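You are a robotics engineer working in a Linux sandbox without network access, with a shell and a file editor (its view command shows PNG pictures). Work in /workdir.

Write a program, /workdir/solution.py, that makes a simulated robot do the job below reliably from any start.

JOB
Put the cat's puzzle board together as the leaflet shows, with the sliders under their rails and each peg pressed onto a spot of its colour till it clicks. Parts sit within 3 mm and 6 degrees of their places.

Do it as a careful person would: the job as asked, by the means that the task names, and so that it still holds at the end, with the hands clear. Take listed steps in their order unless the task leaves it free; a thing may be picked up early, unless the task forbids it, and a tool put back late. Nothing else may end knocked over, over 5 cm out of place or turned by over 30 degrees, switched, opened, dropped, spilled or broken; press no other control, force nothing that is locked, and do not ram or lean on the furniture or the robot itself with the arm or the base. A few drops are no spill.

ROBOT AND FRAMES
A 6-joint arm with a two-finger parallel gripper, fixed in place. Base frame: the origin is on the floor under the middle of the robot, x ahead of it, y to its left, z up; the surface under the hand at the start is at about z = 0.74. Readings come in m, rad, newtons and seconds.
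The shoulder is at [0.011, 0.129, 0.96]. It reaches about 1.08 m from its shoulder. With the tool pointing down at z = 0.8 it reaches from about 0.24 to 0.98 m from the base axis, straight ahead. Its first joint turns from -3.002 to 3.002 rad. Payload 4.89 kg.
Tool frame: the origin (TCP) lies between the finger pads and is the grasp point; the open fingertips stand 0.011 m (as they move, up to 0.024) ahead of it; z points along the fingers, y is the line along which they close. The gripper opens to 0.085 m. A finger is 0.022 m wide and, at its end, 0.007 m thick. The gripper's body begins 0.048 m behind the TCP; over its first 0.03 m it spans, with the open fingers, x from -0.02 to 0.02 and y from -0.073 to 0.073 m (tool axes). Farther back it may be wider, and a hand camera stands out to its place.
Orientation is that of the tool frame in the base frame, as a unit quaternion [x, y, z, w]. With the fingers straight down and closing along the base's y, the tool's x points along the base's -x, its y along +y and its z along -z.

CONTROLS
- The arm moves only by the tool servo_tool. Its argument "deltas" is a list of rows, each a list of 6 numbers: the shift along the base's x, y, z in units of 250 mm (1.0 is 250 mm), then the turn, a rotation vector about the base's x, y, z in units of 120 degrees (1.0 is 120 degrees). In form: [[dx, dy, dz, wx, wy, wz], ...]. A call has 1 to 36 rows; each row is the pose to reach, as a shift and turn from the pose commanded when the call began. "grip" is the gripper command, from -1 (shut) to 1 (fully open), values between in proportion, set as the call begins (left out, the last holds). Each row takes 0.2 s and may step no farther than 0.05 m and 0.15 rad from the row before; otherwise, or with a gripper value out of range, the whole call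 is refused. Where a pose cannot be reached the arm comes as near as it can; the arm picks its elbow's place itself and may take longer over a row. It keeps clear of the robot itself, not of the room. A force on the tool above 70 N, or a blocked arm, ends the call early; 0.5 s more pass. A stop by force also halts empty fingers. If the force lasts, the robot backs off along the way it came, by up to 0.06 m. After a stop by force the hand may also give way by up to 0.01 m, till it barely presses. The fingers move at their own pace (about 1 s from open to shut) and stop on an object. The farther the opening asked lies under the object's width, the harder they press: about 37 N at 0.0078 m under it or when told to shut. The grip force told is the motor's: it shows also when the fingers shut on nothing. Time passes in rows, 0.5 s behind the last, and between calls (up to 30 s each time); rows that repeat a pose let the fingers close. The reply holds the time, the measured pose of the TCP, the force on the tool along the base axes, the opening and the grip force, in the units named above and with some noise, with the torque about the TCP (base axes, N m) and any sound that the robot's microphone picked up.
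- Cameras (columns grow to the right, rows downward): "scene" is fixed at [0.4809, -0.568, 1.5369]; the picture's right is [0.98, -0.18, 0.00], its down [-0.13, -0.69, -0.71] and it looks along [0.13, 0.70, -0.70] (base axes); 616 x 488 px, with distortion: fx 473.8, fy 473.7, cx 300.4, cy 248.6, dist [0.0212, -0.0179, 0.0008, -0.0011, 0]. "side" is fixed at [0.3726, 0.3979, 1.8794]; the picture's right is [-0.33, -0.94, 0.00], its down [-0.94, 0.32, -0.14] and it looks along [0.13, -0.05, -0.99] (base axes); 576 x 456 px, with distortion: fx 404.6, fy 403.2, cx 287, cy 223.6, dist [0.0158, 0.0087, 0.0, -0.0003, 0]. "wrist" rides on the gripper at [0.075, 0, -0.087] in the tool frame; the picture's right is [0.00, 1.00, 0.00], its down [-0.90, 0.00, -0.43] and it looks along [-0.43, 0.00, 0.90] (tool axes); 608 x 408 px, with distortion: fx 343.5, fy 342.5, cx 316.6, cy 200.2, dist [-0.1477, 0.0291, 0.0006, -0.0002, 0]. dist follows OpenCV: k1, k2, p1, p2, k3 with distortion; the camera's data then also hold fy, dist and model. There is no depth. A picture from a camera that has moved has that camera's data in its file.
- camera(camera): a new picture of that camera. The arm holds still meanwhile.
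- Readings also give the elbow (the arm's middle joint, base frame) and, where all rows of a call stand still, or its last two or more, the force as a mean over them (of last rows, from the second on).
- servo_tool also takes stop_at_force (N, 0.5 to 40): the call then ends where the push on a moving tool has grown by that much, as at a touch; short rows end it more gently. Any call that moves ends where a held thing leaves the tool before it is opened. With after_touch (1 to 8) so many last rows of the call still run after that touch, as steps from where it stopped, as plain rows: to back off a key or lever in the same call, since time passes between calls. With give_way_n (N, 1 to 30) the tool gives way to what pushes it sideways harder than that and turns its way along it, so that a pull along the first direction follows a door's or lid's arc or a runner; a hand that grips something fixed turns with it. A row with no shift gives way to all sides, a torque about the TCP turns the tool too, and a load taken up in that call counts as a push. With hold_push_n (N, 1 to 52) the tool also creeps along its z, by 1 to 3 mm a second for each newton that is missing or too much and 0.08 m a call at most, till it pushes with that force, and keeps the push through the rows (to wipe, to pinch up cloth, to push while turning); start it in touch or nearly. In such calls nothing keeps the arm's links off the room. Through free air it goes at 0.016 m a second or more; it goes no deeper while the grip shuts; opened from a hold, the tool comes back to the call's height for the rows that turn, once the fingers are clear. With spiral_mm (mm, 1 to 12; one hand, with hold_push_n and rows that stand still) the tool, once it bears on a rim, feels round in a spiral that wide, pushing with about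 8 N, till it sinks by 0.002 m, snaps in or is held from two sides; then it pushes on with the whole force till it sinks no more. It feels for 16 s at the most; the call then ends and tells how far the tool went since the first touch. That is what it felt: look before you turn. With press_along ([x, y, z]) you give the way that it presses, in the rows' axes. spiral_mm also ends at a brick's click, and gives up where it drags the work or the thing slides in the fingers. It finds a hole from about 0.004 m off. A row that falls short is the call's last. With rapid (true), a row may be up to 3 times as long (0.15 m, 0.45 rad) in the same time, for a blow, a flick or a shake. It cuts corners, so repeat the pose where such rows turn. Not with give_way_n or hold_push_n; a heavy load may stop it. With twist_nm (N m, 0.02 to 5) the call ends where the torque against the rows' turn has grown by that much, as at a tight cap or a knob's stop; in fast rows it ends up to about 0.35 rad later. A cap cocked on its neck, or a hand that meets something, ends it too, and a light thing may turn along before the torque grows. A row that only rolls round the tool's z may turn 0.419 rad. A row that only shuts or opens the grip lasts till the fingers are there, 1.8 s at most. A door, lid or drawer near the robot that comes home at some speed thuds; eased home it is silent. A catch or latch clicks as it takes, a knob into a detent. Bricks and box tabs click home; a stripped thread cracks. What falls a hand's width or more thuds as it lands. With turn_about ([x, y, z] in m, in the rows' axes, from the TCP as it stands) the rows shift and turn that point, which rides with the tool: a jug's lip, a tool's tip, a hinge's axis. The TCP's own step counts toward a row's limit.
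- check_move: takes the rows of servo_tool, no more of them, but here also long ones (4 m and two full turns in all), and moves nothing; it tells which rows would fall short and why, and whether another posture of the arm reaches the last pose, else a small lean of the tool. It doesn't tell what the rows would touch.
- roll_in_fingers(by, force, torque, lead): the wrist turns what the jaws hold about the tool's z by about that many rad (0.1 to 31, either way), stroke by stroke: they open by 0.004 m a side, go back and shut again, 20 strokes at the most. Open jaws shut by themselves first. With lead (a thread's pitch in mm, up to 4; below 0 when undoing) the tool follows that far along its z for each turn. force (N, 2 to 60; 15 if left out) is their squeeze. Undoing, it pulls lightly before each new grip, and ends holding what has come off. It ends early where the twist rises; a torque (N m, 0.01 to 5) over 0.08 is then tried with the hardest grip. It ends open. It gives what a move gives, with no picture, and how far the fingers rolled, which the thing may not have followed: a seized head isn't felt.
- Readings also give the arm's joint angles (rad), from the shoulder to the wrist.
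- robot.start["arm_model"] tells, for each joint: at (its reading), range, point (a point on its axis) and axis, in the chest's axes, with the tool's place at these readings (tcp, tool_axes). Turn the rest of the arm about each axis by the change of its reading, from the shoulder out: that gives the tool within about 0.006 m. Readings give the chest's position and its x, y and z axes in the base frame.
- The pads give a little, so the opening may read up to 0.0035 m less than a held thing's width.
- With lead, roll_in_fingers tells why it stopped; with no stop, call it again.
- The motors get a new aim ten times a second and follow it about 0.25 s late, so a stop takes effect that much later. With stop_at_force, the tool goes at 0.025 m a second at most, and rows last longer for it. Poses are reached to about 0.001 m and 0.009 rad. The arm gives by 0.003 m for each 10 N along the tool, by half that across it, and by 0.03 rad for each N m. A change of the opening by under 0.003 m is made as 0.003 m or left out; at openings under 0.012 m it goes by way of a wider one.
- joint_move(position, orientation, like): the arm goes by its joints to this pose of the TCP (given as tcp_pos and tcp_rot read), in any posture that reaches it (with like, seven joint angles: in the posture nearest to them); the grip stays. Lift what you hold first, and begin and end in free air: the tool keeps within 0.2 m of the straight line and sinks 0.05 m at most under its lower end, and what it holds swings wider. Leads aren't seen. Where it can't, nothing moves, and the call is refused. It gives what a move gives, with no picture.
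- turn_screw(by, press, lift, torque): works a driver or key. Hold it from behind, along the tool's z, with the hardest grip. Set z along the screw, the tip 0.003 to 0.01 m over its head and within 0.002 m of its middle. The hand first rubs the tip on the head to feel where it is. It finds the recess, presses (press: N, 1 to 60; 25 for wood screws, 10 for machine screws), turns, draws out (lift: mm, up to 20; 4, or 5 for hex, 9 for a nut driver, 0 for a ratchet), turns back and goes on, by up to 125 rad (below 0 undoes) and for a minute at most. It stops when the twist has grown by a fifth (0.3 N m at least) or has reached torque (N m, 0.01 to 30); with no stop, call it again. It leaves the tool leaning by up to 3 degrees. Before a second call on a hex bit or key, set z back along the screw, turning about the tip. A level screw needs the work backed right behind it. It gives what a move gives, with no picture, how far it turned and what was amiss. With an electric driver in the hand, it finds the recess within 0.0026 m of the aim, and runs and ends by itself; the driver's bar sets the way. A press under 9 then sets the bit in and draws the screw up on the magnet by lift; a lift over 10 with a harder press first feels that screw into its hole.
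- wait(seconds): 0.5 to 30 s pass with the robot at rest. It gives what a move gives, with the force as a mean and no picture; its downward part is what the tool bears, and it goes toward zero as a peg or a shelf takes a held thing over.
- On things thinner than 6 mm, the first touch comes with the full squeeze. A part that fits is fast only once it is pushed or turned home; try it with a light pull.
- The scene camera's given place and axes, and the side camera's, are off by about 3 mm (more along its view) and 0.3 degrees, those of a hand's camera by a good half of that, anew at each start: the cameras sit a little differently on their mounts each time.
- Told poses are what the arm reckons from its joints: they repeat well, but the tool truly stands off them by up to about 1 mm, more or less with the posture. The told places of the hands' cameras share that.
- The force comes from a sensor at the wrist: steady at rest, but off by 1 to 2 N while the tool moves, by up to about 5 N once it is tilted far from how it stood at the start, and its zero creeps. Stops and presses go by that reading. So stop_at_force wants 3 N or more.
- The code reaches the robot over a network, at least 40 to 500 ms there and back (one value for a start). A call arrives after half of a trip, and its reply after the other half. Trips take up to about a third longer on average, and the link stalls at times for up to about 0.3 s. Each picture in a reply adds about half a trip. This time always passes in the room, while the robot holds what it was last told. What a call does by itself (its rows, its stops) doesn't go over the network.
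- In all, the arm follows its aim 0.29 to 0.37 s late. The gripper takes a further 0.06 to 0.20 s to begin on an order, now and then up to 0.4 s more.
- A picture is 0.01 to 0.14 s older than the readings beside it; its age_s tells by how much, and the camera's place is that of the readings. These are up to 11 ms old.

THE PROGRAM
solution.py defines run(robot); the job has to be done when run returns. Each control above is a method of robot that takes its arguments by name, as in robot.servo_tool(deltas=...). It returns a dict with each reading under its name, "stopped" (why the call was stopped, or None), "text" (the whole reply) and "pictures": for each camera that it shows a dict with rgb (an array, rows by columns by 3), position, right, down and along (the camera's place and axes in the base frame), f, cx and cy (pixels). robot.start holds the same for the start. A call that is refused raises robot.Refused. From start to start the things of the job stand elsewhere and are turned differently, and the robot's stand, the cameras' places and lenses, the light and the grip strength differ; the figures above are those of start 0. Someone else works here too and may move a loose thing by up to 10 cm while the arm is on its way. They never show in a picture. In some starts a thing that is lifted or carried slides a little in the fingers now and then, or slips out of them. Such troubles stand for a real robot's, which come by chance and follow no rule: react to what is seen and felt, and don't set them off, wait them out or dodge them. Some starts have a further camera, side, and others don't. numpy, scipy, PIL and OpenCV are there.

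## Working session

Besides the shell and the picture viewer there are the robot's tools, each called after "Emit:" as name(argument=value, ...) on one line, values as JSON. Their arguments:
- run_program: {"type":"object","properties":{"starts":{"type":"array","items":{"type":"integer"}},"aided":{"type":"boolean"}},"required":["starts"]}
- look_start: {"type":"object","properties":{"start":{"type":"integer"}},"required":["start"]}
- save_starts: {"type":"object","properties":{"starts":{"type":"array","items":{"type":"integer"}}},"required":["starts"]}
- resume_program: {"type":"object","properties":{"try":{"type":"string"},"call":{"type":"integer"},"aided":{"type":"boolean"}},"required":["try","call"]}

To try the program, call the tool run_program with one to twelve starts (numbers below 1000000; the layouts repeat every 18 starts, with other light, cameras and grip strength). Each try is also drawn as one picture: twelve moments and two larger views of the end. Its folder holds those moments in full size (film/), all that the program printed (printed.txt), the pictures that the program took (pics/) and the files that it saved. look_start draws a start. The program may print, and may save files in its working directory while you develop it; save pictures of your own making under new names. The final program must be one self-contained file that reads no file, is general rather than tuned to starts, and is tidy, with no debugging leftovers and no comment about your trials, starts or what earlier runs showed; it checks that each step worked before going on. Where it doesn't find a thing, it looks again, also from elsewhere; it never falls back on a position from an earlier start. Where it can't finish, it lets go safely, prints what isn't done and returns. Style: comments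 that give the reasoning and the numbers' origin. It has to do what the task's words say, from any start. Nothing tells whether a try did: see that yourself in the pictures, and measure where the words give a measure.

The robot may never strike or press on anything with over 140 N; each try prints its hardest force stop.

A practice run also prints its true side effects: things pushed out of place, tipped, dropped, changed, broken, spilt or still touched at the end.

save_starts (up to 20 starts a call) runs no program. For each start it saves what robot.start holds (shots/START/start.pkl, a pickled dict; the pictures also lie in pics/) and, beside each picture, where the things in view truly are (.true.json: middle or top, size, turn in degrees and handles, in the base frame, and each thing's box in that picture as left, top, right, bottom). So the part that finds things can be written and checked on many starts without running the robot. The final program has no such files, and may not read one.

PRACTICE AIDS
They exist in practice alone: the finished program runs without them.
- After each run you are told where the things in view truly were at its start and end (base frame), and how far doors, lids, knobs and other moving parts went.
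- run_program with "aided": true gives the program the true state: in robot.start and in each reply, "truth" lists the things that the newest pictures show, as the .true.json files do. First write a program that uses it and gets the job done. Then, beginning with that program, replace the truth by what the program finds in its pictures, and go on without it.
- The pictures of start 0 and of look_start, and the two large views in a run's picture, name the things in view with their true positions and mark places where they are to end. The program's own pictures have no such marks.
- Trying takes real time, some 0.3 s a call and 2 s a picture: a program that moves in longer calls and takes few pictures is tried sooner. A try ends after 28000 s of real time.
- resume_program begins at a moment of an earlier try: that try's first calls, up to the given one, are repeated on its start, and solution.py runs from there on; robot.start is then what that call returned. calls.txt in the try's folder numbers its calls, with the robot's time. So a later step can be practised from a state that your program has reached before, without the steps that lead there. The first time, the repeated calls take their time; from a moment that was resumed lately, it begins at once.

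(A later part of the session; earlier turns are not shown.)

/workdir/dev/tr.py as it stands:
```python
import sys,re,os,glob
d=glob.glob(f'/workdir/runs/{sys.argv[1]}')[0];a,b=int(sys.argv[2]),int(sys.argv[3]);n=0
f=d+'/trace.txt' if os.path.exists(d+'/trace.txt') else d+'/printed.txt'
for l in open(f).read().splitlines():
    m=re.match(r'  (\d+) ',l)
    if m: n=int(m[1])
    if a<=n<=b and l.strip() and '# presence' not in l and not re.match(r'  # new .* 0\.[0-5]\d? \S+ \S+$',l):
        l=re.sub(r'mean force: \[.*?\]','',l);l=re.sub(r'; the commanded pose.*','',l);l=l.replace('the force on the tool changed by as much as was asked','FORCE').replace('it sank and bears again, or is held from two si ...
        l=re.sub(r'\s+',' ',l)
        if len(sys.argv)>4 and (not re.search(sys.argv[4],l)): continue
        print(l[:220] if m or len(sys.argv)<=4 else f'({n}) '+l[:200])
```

```bash
cd /workdir/dev; cat src/d_world.py
```

```text
# ---------------------------------------------------------------- what is where
# Maps cover all that the arm reaches ahead of it; their rows run along x, their columns along y.

MAP_CORNER, MAP_SPAN, CELL = np.array([0.2, -1.1]), np.array([1.2, 2.2]), 4 * MM
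FLOOR = np.stack(np.meshgrid(*[c + (np.arange(round(s / CELL)) + 0.5) * CELL for c, s in zip(MAP_CORNER, MAP_SPAN)],
                             [TABLE], indexing="ij"), -1)[:, :, 0]
FROM_BASE, REACH = np.linalg.norm(FLOOR[..., :2], axis=2), 1.13  # the shoulder's 1.08 m, counted from the base
SPACE = FLOOR[::2, ::2, None] + np.outer(np.arange(12, 120, 8), EZ) * MM  # up to a drum on top of the uprights
TUMBLES = Rotation.random(250, random_state=0).as_matrix()  # any turn is within some 25 degrees of one of these


def shares(labels, *colours):
    """Among the views that see a spot, the share that show one of these colours there."""
    return (np.isin(labels, colours).sum(0) / np.maximum((labels != UNSEEN).sum(0), 1)).astype(np.float32)


def bare_table(labels):
    """Where any view shows the table's green, less specks."""
    return cv2.morphologyEx((labels == BENCH).any(0).astype(np.uint8), cv2.MORPH_OPEN, disc(2))


def largest_blob(mask):
    """The largest patch in a map, not counting what is thinner than three cells."""
    _, blobs = cv2.connectedComponents(cv2.morphologyEx(mask.astype(np.uint8), cv2.MORPH_OPEN, disc(1)))
    return blobs == 1 + np.bincount(blobs.ravel(), minlength=2)[1:].argmax()


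def best_match(pattern, degrees):
    """Slides and turns a pattern over maps. pattern(x, y), in mm, lists (map, region, weight); the
    score is the weighted sum of each map's mean over its region. Returns the best score and pose."""
    steps = np.arange(-63, 64) * CELL / MM
    u, v = np.meshgrid(steps, steps, indexing="ij")
    best = (-np.inf, None)
    for angle in np.asarray(degrees) * DEG:
        c, s = np.cos(angle), np.sin(angle)
        score = sum(cv2.filter2D(values, -1, region * np.float32(weight / region.sum()), borderType=cv2.BORDER_CONSTANT)
                    for values, region, weight in pattern(c * u + s * v, c * v - s * u))
        if score.max() > best[0]:
            best = score.max(), pose(FLOOR.reshape(-1, 3)[score.argmax()], turn(EZ * angle))
    return best


def find_board(views):
    """Rough pose of the board, or None: pale wood with dark rails along one side, on the green table."""
    labels = np.array([view.colours_at(FLOOR + EZ * BOARD_TOP * MM) for view in views])
    wood, brown, bench = shares(labels, WOOD), shares(labels, BROWN), shares(labels, BENCH)

    def pattern(x, y):
        top, around = (abs(x) < 160) & (abs(y) < 100), (abs(x) < 180) & (abs(y) < 120)
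        track = (x > -156) & (x < MOUTH_X) & (abs(y - TRACK_Y) < 30)
        return [(wood - bench, top & ~track, 1), (brown, track & (abs(y - TRACK_Y) > 15), 0.5),
                (bench - wood, around & ~top, 1)]

    score, T = best_match(pattern, range(0, 360, 3))
    return T if score > 1.1 else None  # 2.5 would be a perfect match; a bare edge of a wooden top stays under 1


class Part:
    def __init__(self, kind, T, place=None):
        self.kind, self.pose = kind, T
        self.place = place  # its place on the board, once it is there

    @property
    def pieces(self):
        return [apply(self.pose, piece) for piece in self.kind.pieces]

    @property
    def middle(self):
        return apply(self.pose, self.kind.middle)


class World:
    """The table, the board, the leaflet and the parts, as last seen."""

    def __init__(self):
        self.board = self.leaflet = None
        self.parts = []
        self.held = None  # the one of them that is in the jaws
        self.filled = set()  # the places into which a part has been felt or heard to go
        self.failed = []  # poses of the tool at which a move went wrong
        self.table = np.zeros(FLOOR.shape[:2], bool)
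        self.tall = np.zeros(FLOOR.shape[:2], bool)  # where things stand that don't belong to the job

    def pieces(self):
        return [piece for part in self.parts for piece in part.pieces]

    def solids(self, without=None, see_into_holes=False):
        """What may hide a part. The board's slab has no holes in the model, so it can be left out."""
        parts = [(part.pose, part.kind.planes) for part in self.parts if part is not without]
        return [(self.board, BOARD_PLANES[see_into_holes:])] + parts

    def could_rest(self, part):
        """Whether a part at this pose touches something and is sunk in neither the table nor the board.
        Fits from afar are good to about 5 mm."""
        points = apply(part.pose, part.kind.skin)
        leaflet = [] if self.leaflet is None else [(self.leaflet, LEAFLET_PLANES)]
        board, *gaps = (distance_to(planes, apply(inverse(T), points)) for T, planes in self.solids(part) + leaflet)
        board = np.maximum(board, -distance_to(HOLE_PLANES, apply(inverse(self.board), points)))
        ground = np.minimum(board, points[:, 2] - TABLE)
        return ground.min() > -5 * MM and np.min([ground, *gaps]) < 5 * MM

    def telling(self, kind, views, without=None):
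        """The views, made fit for a loose part on the board: read against its wood, and blank where
        something known has the part's colour, since the outline doesn't show there."""
        alike = [piece for part in self.parts if part is not without and kind.own[part.kind.colours].any()
                 for piece in part.pieces]
        alike += [apply(self.board, piece) for colour in kind.colours for piece in MARKS.get(colour, [])]
        views = [copy(view) for view in views]
        for view in views:
            view.labels = view.camera.classify(view.rgb, on_board=view.paint([apply(self.board, BOARD[0])]))
            view.labels[view.paint(alike, grow=2)] = UNSEEN
        return views

    def missing(self):
        return [kind for kind in KINDS
                if sum(part.kind is kind for part in self.parts) < sum(place.kind is kind for place in PLACES)]

    def open_places(self):
        return [place for place in PLACES if not any(part.place is place for part in self.parts)]

    def fill(self, place, part):
        part.place, part.pose = place, self.board @ place.pose
        self.filled.add(place)

    def on_board(self, points):
        return distance_to(BOARD_PLANES[:1], apply(inverse(self.board), points) * (1, 1, 0) + EZ * MM) < 0

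    def in_track(self, part):
        """Whether this is a slider that has got under the rails, so that it must not be lifted."""
        x, y, z = apply(inverse(self.board), part.pose[:3, 3]) / MM
        return part.kind in SLIDERS and -160 < x < MOUTH_X + 26 and abs(y - TRACK_Y) < 6 and abs(z - BOARD_TOP) < 4

    def find_leaflet(self, views):
        """Finds the leaflet's white foot, with bare table before and beside it. It is loose, too."""
        labels = np.array([view.colours_at(FLOOR) for view in views])
        bench, paper = bare_table(labels).astype(np.float32), shares(labels, *PAPER) * ~self.on_board(FLOOR)

        def pattern(x, y):
            band, card = (x > 0) & (x < 60), abs(y) < 210
            return [(paper - bench, band & card, 1), (bench, (x < 0) & (x > -30) & card, 1),
                    (bench, band & (y > 210) & (y < 240), 0.5), (bench, band & (y < -210) & (y > -240), 0.5)]

        score, T = best_match(pattern, range(-60, 61))
        if score > 2.3:  # 3 would be perfect; the table's edge before a wall gives 2
            self.leaflet = fit_leaflet(T, views, self.solids())

    def map_table(self, views):
        """Finds the table's outline, the leaflet and other tall things, from views all over the table."""
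        self.find_leaflet(views)
        labels = np.array([view.colours_at(FLOOR) for view in views])
        bare = bare_table(labels)
        cells = np.argwhere(largest_blob(shares(labels, BENCH) > 0.6))[:, ::-1].astype(np.int32)
        self.table = cv2.fillConvexPoly(np.zeros_like(bare), cv2.convexHull(cells), 1) > 0
        frame = cv2.fillConvexPoly(np.zeros_like(bare), np.int32(cv2.boxPoints(cv2.minAreaRect(cells))), 1) > 0
        covered = frame & (bare == 0)
        for T, planes in (self.board, BOARD_PLANES), (self.leaflet, LEAFLET_PLANES):
            if T is not None:
                covered &= distance_to(planes, apply(inverse(T), FLOOR + EZ * MM)) > 10 * MM
        # No part covers a patch 7 cm across.
        self.tall = cv2.morphologyEx(covered.astype(np.uint8), cv2.MORPH_OPEN, disc(8)) > 0
        # The wall and other people's tables begin behind and beside this one.
        beyond = cv2.dilate(frame.astype(np.uint8), disc(25)) == 0
        self.tall |= beyond & (FLOOR[..., 0] > FLOOR[self.table][:, 0].min())

    def track_board(self, views):
        """Fits the board to views of it. It is loose: pushes shift it a little, and someone may move it further."""
        T, agreement, count = fit_board(self.board, views, self.pieces())
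        note("board", "", T, self.board, agreement, count)
        if agreement < 0.6 and len(views) > 1:
            for rough in self.board, find_board(views):
                if rough is not None and agreement < 0.6:
                    carried = [apply(rough @ inverse(self.board), piece)
                               for part in self.parts if part.place for piece in part.pieces]
                    T, agreement, _ = fit_board(rough, views, carried, reaches=(14, 8, 5, 3))
        if agreement >= 0.6:
            for part in self.parts:
                if part.place:
                    part.pose = T @ inverse(self.board) @ part.pose
            self.board = T
        elif count >= 40:  # with fewer edge points, too little of it shows to tell
            raise Trouble("the board is no longer where it was")

    def update(self, views):
        """Brings the loose parts up to date with new pictures; someone may have moved them."""
        _, agreement, count = fit_board(self.board, views, self.pieces())
        if agreement < 0.4 and count >= 100:  # a glimpse from afar can only tell of a gross move
            raise Trouble("the board is no longer where it was")
        for part in [part for part in self.parts if not part.place and part is not self.held]:
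            probes, fallen = apply(part.pose, part.kind.probes), self.on_board(part.middle) and not self.in_track(part)
            seeing = [view for view in views if np.mean(view.colours_at(probes) != UNSEEN) > 0.7]
            seeing = self.telling(part.kind, seeing, without=part) if fallen else seeing
            near = [view for view in seeing if view.pixel_size(part.middle) < 0.9 * MM or len(seeing) > 1]
            solids = self.solids(without=part, see_into_holes=bool(fallen))
            if near:
                T, agreement = fit = fit_part(part.kind, part.pose, near, solids)
                if fallen and len(near) > 1 and agreement < 0.8:
                    T, agreement = better(fit, fit_leaning(part.kind, T, near, solids))
                    note("leaning", part.kind.name, T, fit[1], agreement)
                part.pose = T if agreement > 0.5 else part.pose
                probes = apply(part.pose, part.kind.probes)
            ground = (BENCH, WOOD) if self.on_board(part.middle) else BENCH  # a peg's sheen may look like wood
            bare = [np.isin(view.colours_at(probes), ground) & ~view.hidden(probes, solids) for view in seeing]
            if seeing and (np.mean(bare) > 0.3 or not self.could_rest(part)):
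                note("gone", part.kind.name, part.pose, np.mean(bare), self.could_rest(part))
                self.parts.remove(part)
        self.search(views)

    def presence(self, part, views):
        """The share of a part's crown that shows its colour, or None unless two near views have it in sight."""
        crown, solids, own = apply(part.pose, part.kind.crown), self.solids(without=part), part.kind.own
        found = []
        for view in views:
            labels = view.colours_at(crown)[~view.hidden(crown, solids)]
            # Deep shade tells nothing; nor does a neighbour's bright colour, which swallows any sliver beside it.
            labels = labels[own[labels] | np.isin(labels, (BENCH, WOOD, BROWN, WHITE, GREY))]
            if len(labels) > 0.4 * len(crown):
                found.append(own[labels].mean())
        note("presence " + part.kind.name, np.round(np.array(found) * 100))
        return np.mean(found) if len(found) > 1 else None

    def stand_off(self, part, views):
        """Where a part that is at its place really is, how well that fits, and whether it is out of its seat
        by more than the 3 mm and 6 degrees that the task allows.

        In a slot or track it can't tilt much, so the fits only shift it, starting both from the seat and from
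        where it would be stuck; a cup or cover may also lean. A drum rolls; with an end on a horn it is 8 mm up.
        """
        def best_fit(leeway, outs):
            spread = np.array([leeway, leeway, leeway * (kind not in SLIDERS), 10 * DEG * (kind in DRUMS), 0, 0])
            starts = [shifted(turned(seat.pose, seat.pose[:3, 0] * roll * DEG, seat.middle), way * out)
                      for roll in ((0, 20, 40) if kind in DRUMS else (0,)) for out in outs]
            return max((fit_part(kind, T, views, self.solids(without=part), spread, axes=self.board[:3, :3])
                        for T in starts), key=lambda fit: fit[1])

        kind, seat = part.kind, Part(part.kind, self.board @ part.place.pose)
        way = self.board[:3, :3] @ unit(part.place.way)
        stuck = 6 * MM if kind in SLIDERS else 8 * MM if kind in DRUMS else part.place.way[2]
        home, away = best_fit(0.3 * MM, [0]), best_fit(4 * MM, [0, stuck])
        if kind in (CUP, COVER) and home[1] < 0.8:
            away = better(away, fit_leaning(kind, away[0], views, self.solids(without=part)))
        T, agreement = better(home, away)
        out = (apply(T, kind.middle) - seat.middle) @ way
        note("judge", kind.name, inverse(self.board) @ T, inverse(self.board) @ seat.pose, agreement, out / MM)
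        leans = kind not in DRUMS and T[2, 2] < np.cos(6 * DEG)
        return T, agreement, leans or (abs(out) if kind in SLIDERS else out) > 3 * MM

    def check_mouth(self, cup, views):
        """Turns a cup's pose round if its mouth is at the other end, which its outline can't tell.
        The open end's rim is 1.7 or more times as bright as the inside, while the closed end is evenly white."""
        votes, solids = 0, self.solids(without=cup)
        for view, z in product(views, (0, CUP.height / MM)):
            rim, inside = (apply(cup.pose, lathe(*[(r, z) for r in radii])) for radii in ((21.3,), (5, 10, 15)))
            end = np.vstack([rim, inside])
            facing = unit(rim.mean(0) - cup.middle) @ unit(view.eye[:3, 3] - rim.mean(0)) > np.cos(50 * DEG)
            if facing and np.all(view.colours_at(end) != UNSEEN) and not view.hidden(end, solids).any():
                outer, inner = (view.read(view.rgb.mean(2), view.project(points)) for points in (rim, inside))
                hollow = np.median(outer) > 1.3 * np.percentile(inner, 20)
                if np.mean(CUP.own[view.colours_at(rim if hollow else inside)]) > 0.7:  # else something lies on it
                    votes += 1 if hollow == (z == 0) else -1
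        note("mouth", votes)
        if votes > 0:
            cup.place, cup.pose = None, turned(cup.pose, cup.pose[:3, 0] * np.pi, cup.middle)

    def check_seat(self, part, views, fell=False):
        """Takes a part off its place if near views show that it is gone, lies askew or stands out.

        One that may have fallen there has to prove that it sits; one that was felt going in stays unless
        the views speak against it. A peg's click says more about its seat than a picture.
        """
        kind, views = part.kind, [view for view in views if view.pixel_size(part.middle) < 1.2 * MM]
        presence = self.presence(part, views)
        if presence is None and not fell:
            return
        if presence is not None and presence > (0.7 if fell else 0.25 if kind in PEGS else 0.55):
            T, agreement, out = (part.pose, 1, False) if kind in PEGS else self.stand_off(part, views)
            if out and agreement > (0.35 if kind in SLIDERS else 0.6):
                part.place, part.pose = None, T
                return
            # Drums, cups and covers are in plain sight; if their outline doesn't fit, they lie askew.
            half_hidden = not fell and kind not in (*DRUMS, CUP, COVER)
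            if (agreement > 0.42 and not out) or (agreement <= 0.42 and half_hidden):
                if kind is CUP:
                    self.check_mouth(part, views)
                return
        part.place = None
        self.parts.remove(part)

    def review_board(self, views):
        """Checks the board and all that sits in it."""
        self.track_board(views)
        # A part that is unaccounted for may be at its place. If it only fell there, it is put in once more by hand.
        for place in self.open_places():
            part = Part(place.kind, self.board @ place.pose, place)
            vacant = all(np.linalg.norm(other.middle - part.middle) > 12 * MM for other in self.parts)
            if vacant and place.kind in self.missing():
                self.parts.append(part)
                self.check_seat(part, views, fell=True)
                if place not in self.filled:
                    part.place = None
        if not self.missing():  # else the missing part may be lying on top of others
            for part in [part for part in self.parts if part.place]:
                self.check_seat(part, views)

    def new_part(self, kinds, spots, pictures, aloft=None):
        """The part of one of these kinds that best explains a patch of its colour, or None.

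        spots: where it may lie flat; aloft: where else its middle may be, at any tilt.
        pictures: for each view its labels, less whatever is explained already.
        """
        own, views = kinds[0].own, list(pictures)
        solids = self.solids(see_into_holes=aloft is not None)
        worth = own - 2.0 * np.isin(np.arange(len(own)), (BENCH, WOOD))  # other colours may be things in front

        def areas(kind, T):
            pieces = [apply(T, piece) for piece in kind.pieces]
            return sum(np.bincount(labels[view.paint(pieces)], minlength=len(own)) * view.pixel_size(T[:3, 3]) ** 2
                       for view, labels in pictures.items())

        def best_guesses(stances, spots, count):
            guesses, spots = [], spots[::1 + len(spots) // 200]
            for kind, poses in stances:
                points = apply(np.array(poses), kind.probes)[:, None] + spots[:, None]
                score = sum(worth[view.read(pictures[view], view.project(points))].sum(-1) for view in views)
                best = np.argsort(-score.max(1))[:count]
                guesses += [(kind, shifted(poses[k], spots[score[k].argmax()])) for k in best]
            return sorted(guesses, key=lambda guess: -areas(*guess) @ worth)[:6]

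        def best_fit(guesses, spread):
            fits = [(kind, *fit_part(kind, T, views, solids, spread)) for kind, T in guesses]
            fits = [(kind, T, agreement * self.could_rest(Part(kind, T))) for kind, T, agreement in fits]
            return max(fits, key=lambda fit: fit[2] * max(areas(*fit[:2]) @ worth, 0))

        guesses = best_guesses([(kind, [kind.lying(a, np.zeros(3)) for a in kind.headings(axes, 30)])
                                for kind in kinds for axes in kind.rests], spots, 6)
        fit = best_fit(guesses, FLAT)
        if len(views) > 1 and fit[2] < 0.75:
            # It may lean on something; views from several sides tell.
            if aloft is not None:
                tumbled = [(kind, [pose(-a @ kind.middle, a) for a in TUMBLES]) for kind in kinds]
                guesses += best_guesses(tumbled, aloft, 30)
            leaning = best_fit([(kind, fit_part(kind, T, views, solids, FREE)[0]) for kind, T in guesses], FREE)
            fit = better(fit, leaning)
        kind, T, agreement = fit
        area, probes = areas(kind, T), apply(T, kind.probes)
        whole = any(np.mean(view.read(view.fingers, view.project(probes), True)) < 0.1 for view in views)
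        note("new", kind.name, T, agreement, area[own].sum() / max(area[1:].sum(), 1e-9), whole)
        fits = agreement > (0.6 if aloft is None else 0.5)  # among other parts, more of it lies in shade
        return Part(kind, T) if whole and fits and area[own].sum() > 0.6 * area[1:].sum() else None

    def search(self, views):
        """Adds the parts that the pictures show and that aren't known yet."""
        leaflet = [] if self.leaflet is None else [apply(self.leaflet, LEAFLET[0])]
        inland = cv2.erode(self.table.astype(np.uint8), disc(3)) > 0  # the shade along its edge looks like a pin
        area = inland & ~self.tall & (FROM_BASE < REACH + 0.05)
        self.search_table(area, views, leaflet + [apply(self.board, piece) for piece in BOARD[:4]])
        if len(views) > 1:
            # A part that has rolled against the leaflet shows in front of the card's lowest few cm.
            upper = [piece + self.leaflet[:3, 0] * 25 * MM for piece in leaflet]
            for kind in self.missing():
                self.search_space(kind, area[::2, ::2], views, upper)
        for part in self.parts:
            if part.kind is CUP and not part.place and part is not self.held:
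                self.check_mouth(part, views)

    def search_table(self, area, views, scenery):
        """Colour by colour, fits parts to the patches of the table on which most views agree."""
        pictures = {view: np.where(view.paint(self.pieces() + scenery, grow=2) | view.fingers, UNSEEN, view.labels)
                    for view in views}
        pixels = {view: view.project(FLOOR[area] + EZ * 5 * MM) for view in views}
        for colours in dict.fromkeys(tuple(kind.colours) for kind in KINDS[::-1]):  # a cup's grey inside is no pin
            kinds, untried = [kind for kind in KINDS if tuple(kind.colours) == colours], area.astype(np.uint8)
            while True:
                labels = np.array([view.read(pictures[view], pixels[view]) for view in views])
                votes = untried.copy()
                votes[area] &= shares(labels, *colours) > 0.55
                blob = largest_blob(votes)
                if not blob.any():
                    break
                untried[blob] = 0
                seeing = {view: pictures[view] for view, row in zip(views, labels)
                          if np.isin(row[blob[area]], colours).any()}
                part = self.new_part(kinds, FLOOR[blob], seeing)
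                if part:
                    self.parts.append(part)
                    untried[blob] = 1  # the rest of the patch may be a second part
                    for view in views:
                        pictures[view][view.paint(part.pieces, grow=2)] = UNSEEN

    def search_space(self, kind, area, views, scenery):
        """Looks above the table for a missing part: it may have fallen on the board or lodged between other parts."""
        views, pictures = self.telling(kind, views), {}
        for view in views:
            known = view.paint(self.pieces(), grow=2)
            if kind not in (PIN, UPRIGHT, CUP, COVER):  # the shaded side of any part may look like one of these
                known &= ~kind.own[view.labels]
            pictures[view] = np.where(known | view.paint(scenery, grow=2) | view.fingers, UNSEEN, view.labels)
        labels = np.array([view.read(pictures[view], view.project(SPACE[area])) for view in views])
        votes = np.zeros(SPACE.shape[:3], bool)
        votes[area] = (shares(labels, *kind.colours) > 0.7) & (kind.own[labels].sum(0) > 1)
        blobs = label(votes)[0]
        sizes = np.bincount(blobs.ravel())[1:]
        for k in np.argsort(-sizes)[:3]:
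            if sizes[k] < 6:  # the smallest part fills 18 cells
                return
            aloft = SPACE[blobs == k + 1]
            spots = np.unique(np.c_[aloft[:, :2], TABLE + self.on_board(aloft) * BOARD_TOP * MM], axis=0)
            seeing = {view: pictures[view] for view in views if kind.own[view.colours_at(aloft)].any()}
            part = self.new_part([kind], spots, seeing, aloft)
            if part:
                self.parts.append(part)
                return


class Relief:
    """The height of whatever stands on each square mm, spread sideways by three margins.

    What is above this relief can also come straight down from higher up.
    """
    TIGHT, ROOMY, WIDE = range(3)  # margins of 2, 8 and 48 mm: for fingers, for the hand, for the arm's links

    def __init__(self, world, without=()):
        def heights(points, cell):
            grid = np.zeros(np.rint(MAP_SPAN / cell).astype(int), np.int16)
            np.maximum.at(grid, self.cells(points, grid), np.rint((points[:, 2] - TABLE) / MM).astype(np.int16))
            return grid

        big = cv2.dilate(world.tall * np.int16(270), disc(1))  # as high as the leaflet, the tallest thing about
        if world.leaflet is not None:
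            # Coarse cells bring the card forward by up to their width, which would box in a part at its foot.
            card = heights(apply(world.leaflet, LEAFLET_SKIN + EX * CELL), CELL)
            big = np.maximum(big, cv2.morphologyEx(card, cv2.MORPH_CLOSE, disc(2)))
        skins = [apply(part.pose, part.kind.skin) for part in world.parts if part not in (*without, world.held)]
        skins.append(np.zeros((0, 3)) if world.board is None else apply(world.board, BOARD_SKIN))
        fine = heights(np.vstack(skins), MM)
        fine = np.maximum(fine, cv2.resize(big, fine.shape[::-1], interpolation=cv2.INTER_NEAREST))
        tight = cv2.dilate(fine, disc(2))
        self.maps = [tight, cv2.dilate(tight, disc(6)), cv2.dilate(tight[2::4, 2::4].copy(), disc(12))]

    @staticmethod
    def cells(points, grid):
        return tuple(np.clip((points[..., k] - MAP_CORNER[k]) * (n / MAP_SPAN[k]), 0, n - 1).astype(np.int32)
                     for k, n in enumerate(grid.shape))

    def headroom(self, points, margin):
        """How far the lowest of these points is above the relief."""
        grid = self.maps[margin]
        return (points[..., 2] - grid[self.cells(points, grid)] * MM).min(-1) - TABLE
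```

```bash
cd /workdir/dev; python tr.py 046_start113 10 30; echo ------; python tr.py 048_start116 13 160 | cut -c1-170 | grep -v "camera\|servo" | head -60
```

```text
 10 t=338.2 rows 14 {grip: 1.0} p=[743.1 252.8 942.5] F=[0.0, -0.9, -0.3] o=85.3/0.0 
 11 picture
 12 t=341.7 rows 13 {grip: 1.0} p=[819.7 288.5 941.7] F=[-0.3, -0.9, -0.3] o=85.3/0.0 
 13 picture
 # new teal peg at [810. 62. 760.6] tilt 101 0.86 0.87 1.0
 # mouth 0
 # mouth -1
 # board d=[-0. -0. 0.] r=[ 0. 0. -0.] 1.0 1629.0
 # judge stop pin d=[ 0.1 -0. -0.1] r=[-0. -0. 0.] 0.71 -0.05
 # judge blue slider d=[-0.1 -0. 0. ] r=[0. 0. 0.] 0.85 -0.11
 # judge yellow slider d=[ 0.3 -0. 0. ] r=[0. 0. 0.] 0.85 0.34
 # judge red slider d=[0.4 0. 0. ] r=[0. 0. 0.] 0.9 0.41
== teal peg t=341.7 call 13 cost 0.0 w 20 tilt 0>0 last False at [810. 62. 761.]
 14 t=353.4 rows 8 {grip: 1.0} p=[811. 58.6 859.2] F=[-0.6, -0.8, 0.1] o=85.3/0.1 
 15 picture
 # mouth 0
 # mouth 0
 # pick teal peg d=[ 0.1 -0. 0. ] r=[-0. -0. -0.]
 16 t=355.4 rows 1 {grip: -0.29} p=[811. 58.6 859.1] F=[-0.7, -0.7, 0.0] o=30.3/0.1 
 17 t=356.5 rows 2 p=[811.7 57.7 797.5] F=[-0.4, -1.0, 0.3] o=30.3/0.1 
 18 t=357.5 rows 2 {saf: 7} p=[810.9 57. 789.3] F=[-0.7, -0.7, 0.5] o=30.3/0.0 
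 19 t=358.8 rows 1 {grip: -1.0} p=[810.9 58. 790.1] F=[-1.5, 1.2, 4.1] o=11.9/35.8 
 20 t=359.6 rows 5 {saf: 4} p=[810.8 58.6 792.5] F=[-1.1, 1.5, 4.8] o=0.0/26.1 row 1: FORCE
 21 t=360.8 rows 6 p=[810.9 57.6 798.6] F=[0.1, -1.0, 0.0] o=0.0/28.4 row 4: the held thing left the tool
 22 t=362.1 rows 3 p=[810.9 57.8 809.2] F=[-0.1, -0.9, -0.6] o=0.0/29.1 
 23 t=363.1 rows 1 p=[811.3 57.6 839. ] F=[-0.6, -0.6, -0.2] o=0.0/29.0 
 24 t=365.6 rows 9 p=[751.1 -53.9 815.6] F=[-0.4, -0.6, -0.1] o=0.0/28.8 
 25 t=366.6 rows 2 p=[751.2 -53.9 812.6] F=[-0.4, -1.0, 0.1] o=0.0/28.8 
 26 picture
 # TRUE held teal peg d=[ 58.8 113.3 -23. ] in tool [94.2 86.1 23. ] tilt 100 for 101
Setback: the teal peg has slipped out
 27 t=368.4 rows 5 p=[751. -53.9 912.5] F=[-0.2, -0.5, -0.2] o=0.0/28.5 
 28 t=371.8 rows 9 {grip: 1.0} p=[809.9 231.1 941.9] F=[-0.7, -1.2, -0.1] o=84.7/0.1 
 29 picture
 30 t=375.4 rows 14 {grip: 1.0} p=[762.1 160.4 941.9] F=[-0.5, -0.6, -0.5] o=84.7/0.2 
------
 13 picture
 # new orange peg at [829.7 70.5 775.8] tilt 94 0.64 0.98 1.0
 # mouth 0
 # mouth 0
 # board d=[ 0. -0. 0.] r=[ 0. 0. -0.] 0.99 1755.0
 # judge stop pin d=[ 0.3 -0.4 -0.1] r=[-0. -0. -0.] 0.64 -0.12
 # judge blue slider d=[-0.5 0. 0. ] r=[0. 0. 0.] 0.77 -0.51
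 # judge red slider d=[-0.6 -0. 0. ] r=[0. 0. 0.] 0.74 -0.61
 # judge yellow slider d=[-0.2 0. 0. ] r=[0. 0. 0.] 0.89 -0.21
== orange peg t=833.6 call 13 cost 0.3 w 19 tilt 0>0 last False at [830. 70. 776.]
 14 t=845.7 rows 6 {grip: 1.0} p=[844.2 101.6 870.9] F=[0.4, -0.1, -0.7] o=85.3/0.0 
 15 picture
 # mouth 0
 # mouth 0
 # pick orange peg d=[ 0. -0.4 0. ] r=[-0. -0. -0.]
 16 t=848.4 rows 1 {grip: -0.32} p=[844.2 101.5 870.8] F=[0.3, -0.2, -0.8] o=28.9/0.1 
 17 t=849.8 rows 2 p=[844.1 101.8 811.4] F=[-0.2, 0.5, -0.5] o=28.9/0.0 
 18 t=851.3 rows 3 {saf: 7} p=[845. 101.5 801. ] F=[0.3, 0.7, -0.6] o=28.9/0.1 
 19 t=853.1 rows 1 {grip: -1.0} p=[845.9 102.4 807. ] F=[-0.5, 1.6, 10.0] o=0.0/40.8 
 20 t=855.1 rows 1 {grip: -0.32} p=[846. 102.1 806.3] F=[0.6, -0.2, -0.7] o=28.9/0.2 
Setback: the jaws didnt get the orange peg
 21 t=857.1 rows 5 p=[844.4 101.7 901.6] F=[0.4, 0.5, -0.1] o=28.9/0.0 
 22 t=858.3 rows 1 p=[847. 102.1 906.5] F=[0.0, -0.5, -0.9] o=28.9/0.1 
 23 t=860.7 rows 7 {grip: 1.0} p=[852.7 -26.1 941.7] F=[1.0, 0.5, -0.7] o=85.3/0.3 
 24 picture
 25 t=864.9 rows 13 {grip: 1.0} p=[786.8 27.3 941.8] F=[0.2, 0.6, -1.0] o=85.3/0.1 
 26 picture
 27 t=869.2 rows 14 {grip: 1.0} p=[833.7 97.9 942.1] F=[-0.1, 0.0, -1.0] o=85.3/0.1 
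 28 picture
 # board d=[-0.1 -0. 0. ] r=[0. 0. 0.] 0.98 899.0
 # judge stop pin d=[ 0.3 -0.3 0. ] r=[-0. -0. -0.] 0.71 0.04
 # judge blue slider d=[-0.5 -0. 0. ] r=[0. 0. 0.] 0.81 -0.54
 # judge red slider d=[-0.7 -0. 0. ] r=[0. 0. 0.] 0.68 -0.73
 # judge yellow slider d=[ 0.1 -0. 0. ] r=[0. 0. 0.] 0.85 0.09
 29 t=872.0 rows 3 {grip: 1.0} p=[831.2 162.9 942.1] F=[0.6, -0.2, 0.1] o=85.3/0.0 
 30 picture
 31 t=876.4 rows 14 {grip: 1.0} p=[783.9 92.3 942.2] F=[0.7, 0.0, 0.0] o=85.3/0.0 
 32 picture
 33 t=880.6 rows 13 {grip: 1.0} p=[850.2 39.4 941.8] F=[-0.1, 0.9, -1.0] o=85.3/0.2 
 34 picture
 # leaning orange peg at [828.8 70.6 775.8] tilt 94 0.73 0.73
 # mouth 0
 # mouth 0
 # board d=[-0.1 -0. 0. ] r=[ 0. 0. -0.] 0.99 1667.0
 # judge stop pin d=[ 0.3 -0.2 -0.1] r=[-0. -0. 0.] 0.71 -0.11
 # judge blue slider d=[-0.6 -0. 0. ] r=[0. 0. 0.] 0.86 -0.57
 # judge red slider d=[-0.6 -0. 0. ] r=[0. 0. 0.] 0.67 -0.62
 # judge yellow slider d=[-0.1 -0. 0. ] r=[0. 0. 0.] 0.79 -0.1
== orange peg t=880.6 call 34 cost 0.3 w 20 tilt 0>0 last False at [829. 71. 776.]
 35 t=893.2 rows 22 {grip: 1.0} p=[842.1 85.3 886.4] F=[0.9, 0.5, 0.0] o=85.3/0.1 
 36 t=895.6 rows 7 {grip: 1.0} p=[839.8 98. 870.8] F=[0.0, 0.0, -1.1] o=85.3/0.1 
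 37 picture
 # mouth 0
 # mouth 0
 # pick orange peg d=[0.2 0.3 0. ] r=[ 0. -0. -0.5]
 38 t=898.3 rows 1 {grip: -0.29} p=[839.8 98. 870.9] F=[0.1, -0.1, -1.4] o=30.3/0.1 
 39 t=899.7 rows 2 p=[839.8 97.7 812.9] F=[0.5, 0.3, -0.3] o=30.3/0.1 
 40 t=901.2 rows 3 {saf: 7} p=[839.4 97.6 800.7] F=[0.4, -0.1, -0.4] o=30.3/0.1 
 41 t=903.0 rows 1 {grip: -1.0} p=[841. 98.6 808. ] F=[-0.1, 1.7, 12.4] o=0.0/41.0 
 42 t=905.0 rows 1 {grip: -0.29} p=[841.2 98.5 807.4] F=[0.8, -0.9, -0.2] o=29.9/0.0 
```

```bash
cd /workdir/dev; cat rep.py | head -40; cat meas.py; head -12 t034.txt; cat ends.py; df -h /workdir | tail -1; du -sh ../runs
```

```text
import os,sys,glob,re
for d in sorted(glob.glob(f'/workdir/runs/{sys.argv[1]}_start*'),key=lambda d:int(d.split('start')[1])):
    L=[l for f in ('/trace.txt','/printed.txt') if os.path.exists(d+f) for l in open(d+f).read().splitlines()]
    ts=[l for l in L if ' t=' in l]
    print('##',d.split('/')[-1],'moves',sum(l.startswith('==') for l in L),re.search(r't=\S+',ts[-1])[0] if ts else '', 'snaps',sum('heard: snap' in l for l in L),'heads',sum('# head pressed' in l for l in L))
    cur='';n='';last=None
    for l in L:
        if l.startswith('=='): cur=l.split(' t=')[0][3:]
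        m=re.match(r'  (\d+) ',l)
        if m: n=m[1]
        if l.startswith(('FORCED','Setback','Stopped','Not put','The puzzle','Trace','  REFUSED')) or 'Error' in l: 
            if (cur,l)!=last: print('   ',n,cur,'|',l[:150].replace('Setback: ',''))
            last=(cur,l)
import sys,numpy as np
sys.path.insert(0,'/workdir')
import solution as S
# per start: board x y yaw | red yellow blue pin 3 uprights green purple cup cover cup cover orange teal (x y, mm)
K=[*S.SLIDERS,S.PIN,*[S.UPRIGHT]*3,S.DRUMS[1],S.DRUMS[0],S.CUP,S.COVER,S.CUP,S.COVER,S.PEGS[1],S.PEGS[0]]
for l in open(sys.argv[1]):
    v=np.array(l.split(),float); P=v[4:].reshape(-1,2)-v[1:3]; best=None
    for a in np.radians(v[3]+np.linspace(-.5,.5,11)):   # the yaw is told to a whole degree only
        Q=P@np.array([[np.cos(a),-np.sin(a)],[np.sin(a),np.cos(a)]])
        e=np.array([min(np.linalg.norm(q-p.pose[:2,3]*1000) for p in S.PLACES if p.kind is k) for q,k in zip(Q,K)])
        if best is None or (e**2).sum()<(best**2).sum(): best=e
    print(int(v[0]),'worst %.1f mm (%s)'%(best.max(),K[best.argmax()].name),'sliders',best[:3].round(1))
300 759 -61 -95 705 47 700 -4 696 -54 691 -103 827 -21 834 61 820 -103 830 19 823 -62 747 -178 810 -184 810 -185 746 -179 773 73 763 -37
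302 840 76 -90 777 181 776 131 776 79 776 29 904 122 905 204 904 40 905 163 904 82 902 -41 902 -41 838 -41 838 -41 843 211 842 100
303 777 48 -92 717 153 715 103 713 52 711 3 839 10 846 174 843 92 843 133 840 51 835 -72 835 -72 771 -70 771 -69 784 183 780 72
304 762 48 3 663 -21 713 -18 765 -16 814 -14 795 114 632 106 714 109 672 108 754 111 878 115 880 51 880 50 877 115 628 44 812 52
305 671 14 -99 625 127 617 77 608 27 600 -23 755 130 742 49 729 -32 748 90 735 9 651 -102 714 -112 714 -112 651 -102 695 147 665 -36
306 756 276 95 829 179 825 229 820 279 816 329 703 143 690 306 697 225 700 184 694 266 685 388 749 394 749 394 685 388 759 215 750 325
307 809 105 -90 746 208 746 158 745 106 745 57 874 69 874 232 874 151 875 192 875 110 871 -13 808 -13 807 -12 871 -13 812 166 812 203
308 819 62 -90 756 167 755 115 755 65 754 14 883 25 883 190 883 107 883 149 882 67 880 -55 880 -56 816 -55 816 -55 821 197 821 12
309 840 47 91 906 -56 905 -6 904 45 903 95 777 -1 775 81 779 -83 779 -42 775 40 775 163 775 163 840 164 840 164 841 -88 840 -51
310 685 -152 -173 781 -76 730 -82 679 -88 630 -94 657 -219 820 -200 738 -210 779 -204 698 -214 575 -227 567 -164 568 -163 575 -227 746 -147 783 -142
311 824 173 -93 766 280 763 229 760 179 757 129 890 215 894 297 885 133 892 257 888 175 815 56 879 52 879 52 815 56 833 307 827 197
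"""Montage of the last close-ups of a run, and an independent fit of all six pegs' heights."""
import sys,glob,json,cv2,numpy as np
sys.path.insert(0,'/workdir')
import solution as S
from PIL import Image
run=sys.argv[1]; tiles=[]
def load(p):
    j=json.load(open(p[:-4]+'.json')); j=dict(j); j['rgb']=np.array(Image.open(p).convert('RGB')); return j
for d in sorted(glob.glob(f'/workdir/runs/{run}_start*'),key=lambda d:int(d.split('start')[1])):
    ps=sorted(glob.glob(d+'/pics/*_wrist.png'),key=lambda p:int(p.split('/')[-1].split('_')[0]))
    cam=S.Camera(); first=[S.View(load(p),cam,0.085) for p in ps[1:10]]; ps=ps[-3:]
    S.calibrate(cam,S.fit_board(S.find_board(first[:6]),first[6:],[],reaches=(12,8,5))[0],first)
    views=[S.View(load(p),cam,0.085) for p in ps]
    B=S.find_board(views)
    seats=lambda B:[S.apply(B@pl.pose,pc) for pl in S.PLACES for pc in pl.kind.pieces]
    for _ in range(2): B,ag,_n=S.fit_board(B,views,seats(B),reaches=(12,8,5,3))
    out=[]
    for pl in S.PLACES:
        if pl.kind in S.PEGS:
            solids=[(B,S.BOARD_PLANES)]+[(B@q.pose,q.kind.planes) for q in S.PLACES if q is not pl]
            fits=[S.fit_part(pl.kind,S.shifted(B@pl.pose,S.EZ*z),views,solids,[.004,.004,.006,0,0,0]) for z in (0,.006)]
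            T,a=max(fits,key=lambda f:f[1]); e=(S.inverse(B)@T-pl.pose)[:3,3]*1000
            out.append(f'{np.hypot(*e[:2]):.1f}/{e[2]:+.1f}({a:.1f})')
    print(d.split('/')[-1],f'board {ag:.2f}',' '.join(out))
    v=views[1]; px=v.project(S.apply(B,S.block((-165,165),(-105,105),(0,100))))
    x0,y0=np.maximum(px.min(0).astype(int),0); x1,y1=px.max(0).astype(int)
    im=load(ps[1])['rgb'][y0:y1,x0:x1]; s=min(420/im.shape[1],320/im.shape[0]); im=cv2.resize(im,None,fx=s,fy=s,interpolation=cv2.INTER_CUBIC)
    t=np.zeros((320,420,3),np.uint8); t[:im.shape[0],:im.shape[1]]=im[:320,:420]
    cv2.putText(t,d.split('start')[1],(4,20),0,0.7,(255,255,0),2); tiles.append(t)
while len(tiles)%3: tiles.append(tiles[0]*0)
Image.fromarray(np.vstack([np.hstack(tiles[i:i+3]) for i in range(0,len(tiles),3)])).save(f'/workdir/dev/v/ends_{run}.png')
/dev/vda        252G  4.2G   77G   6% /
2.1G	../runs
```

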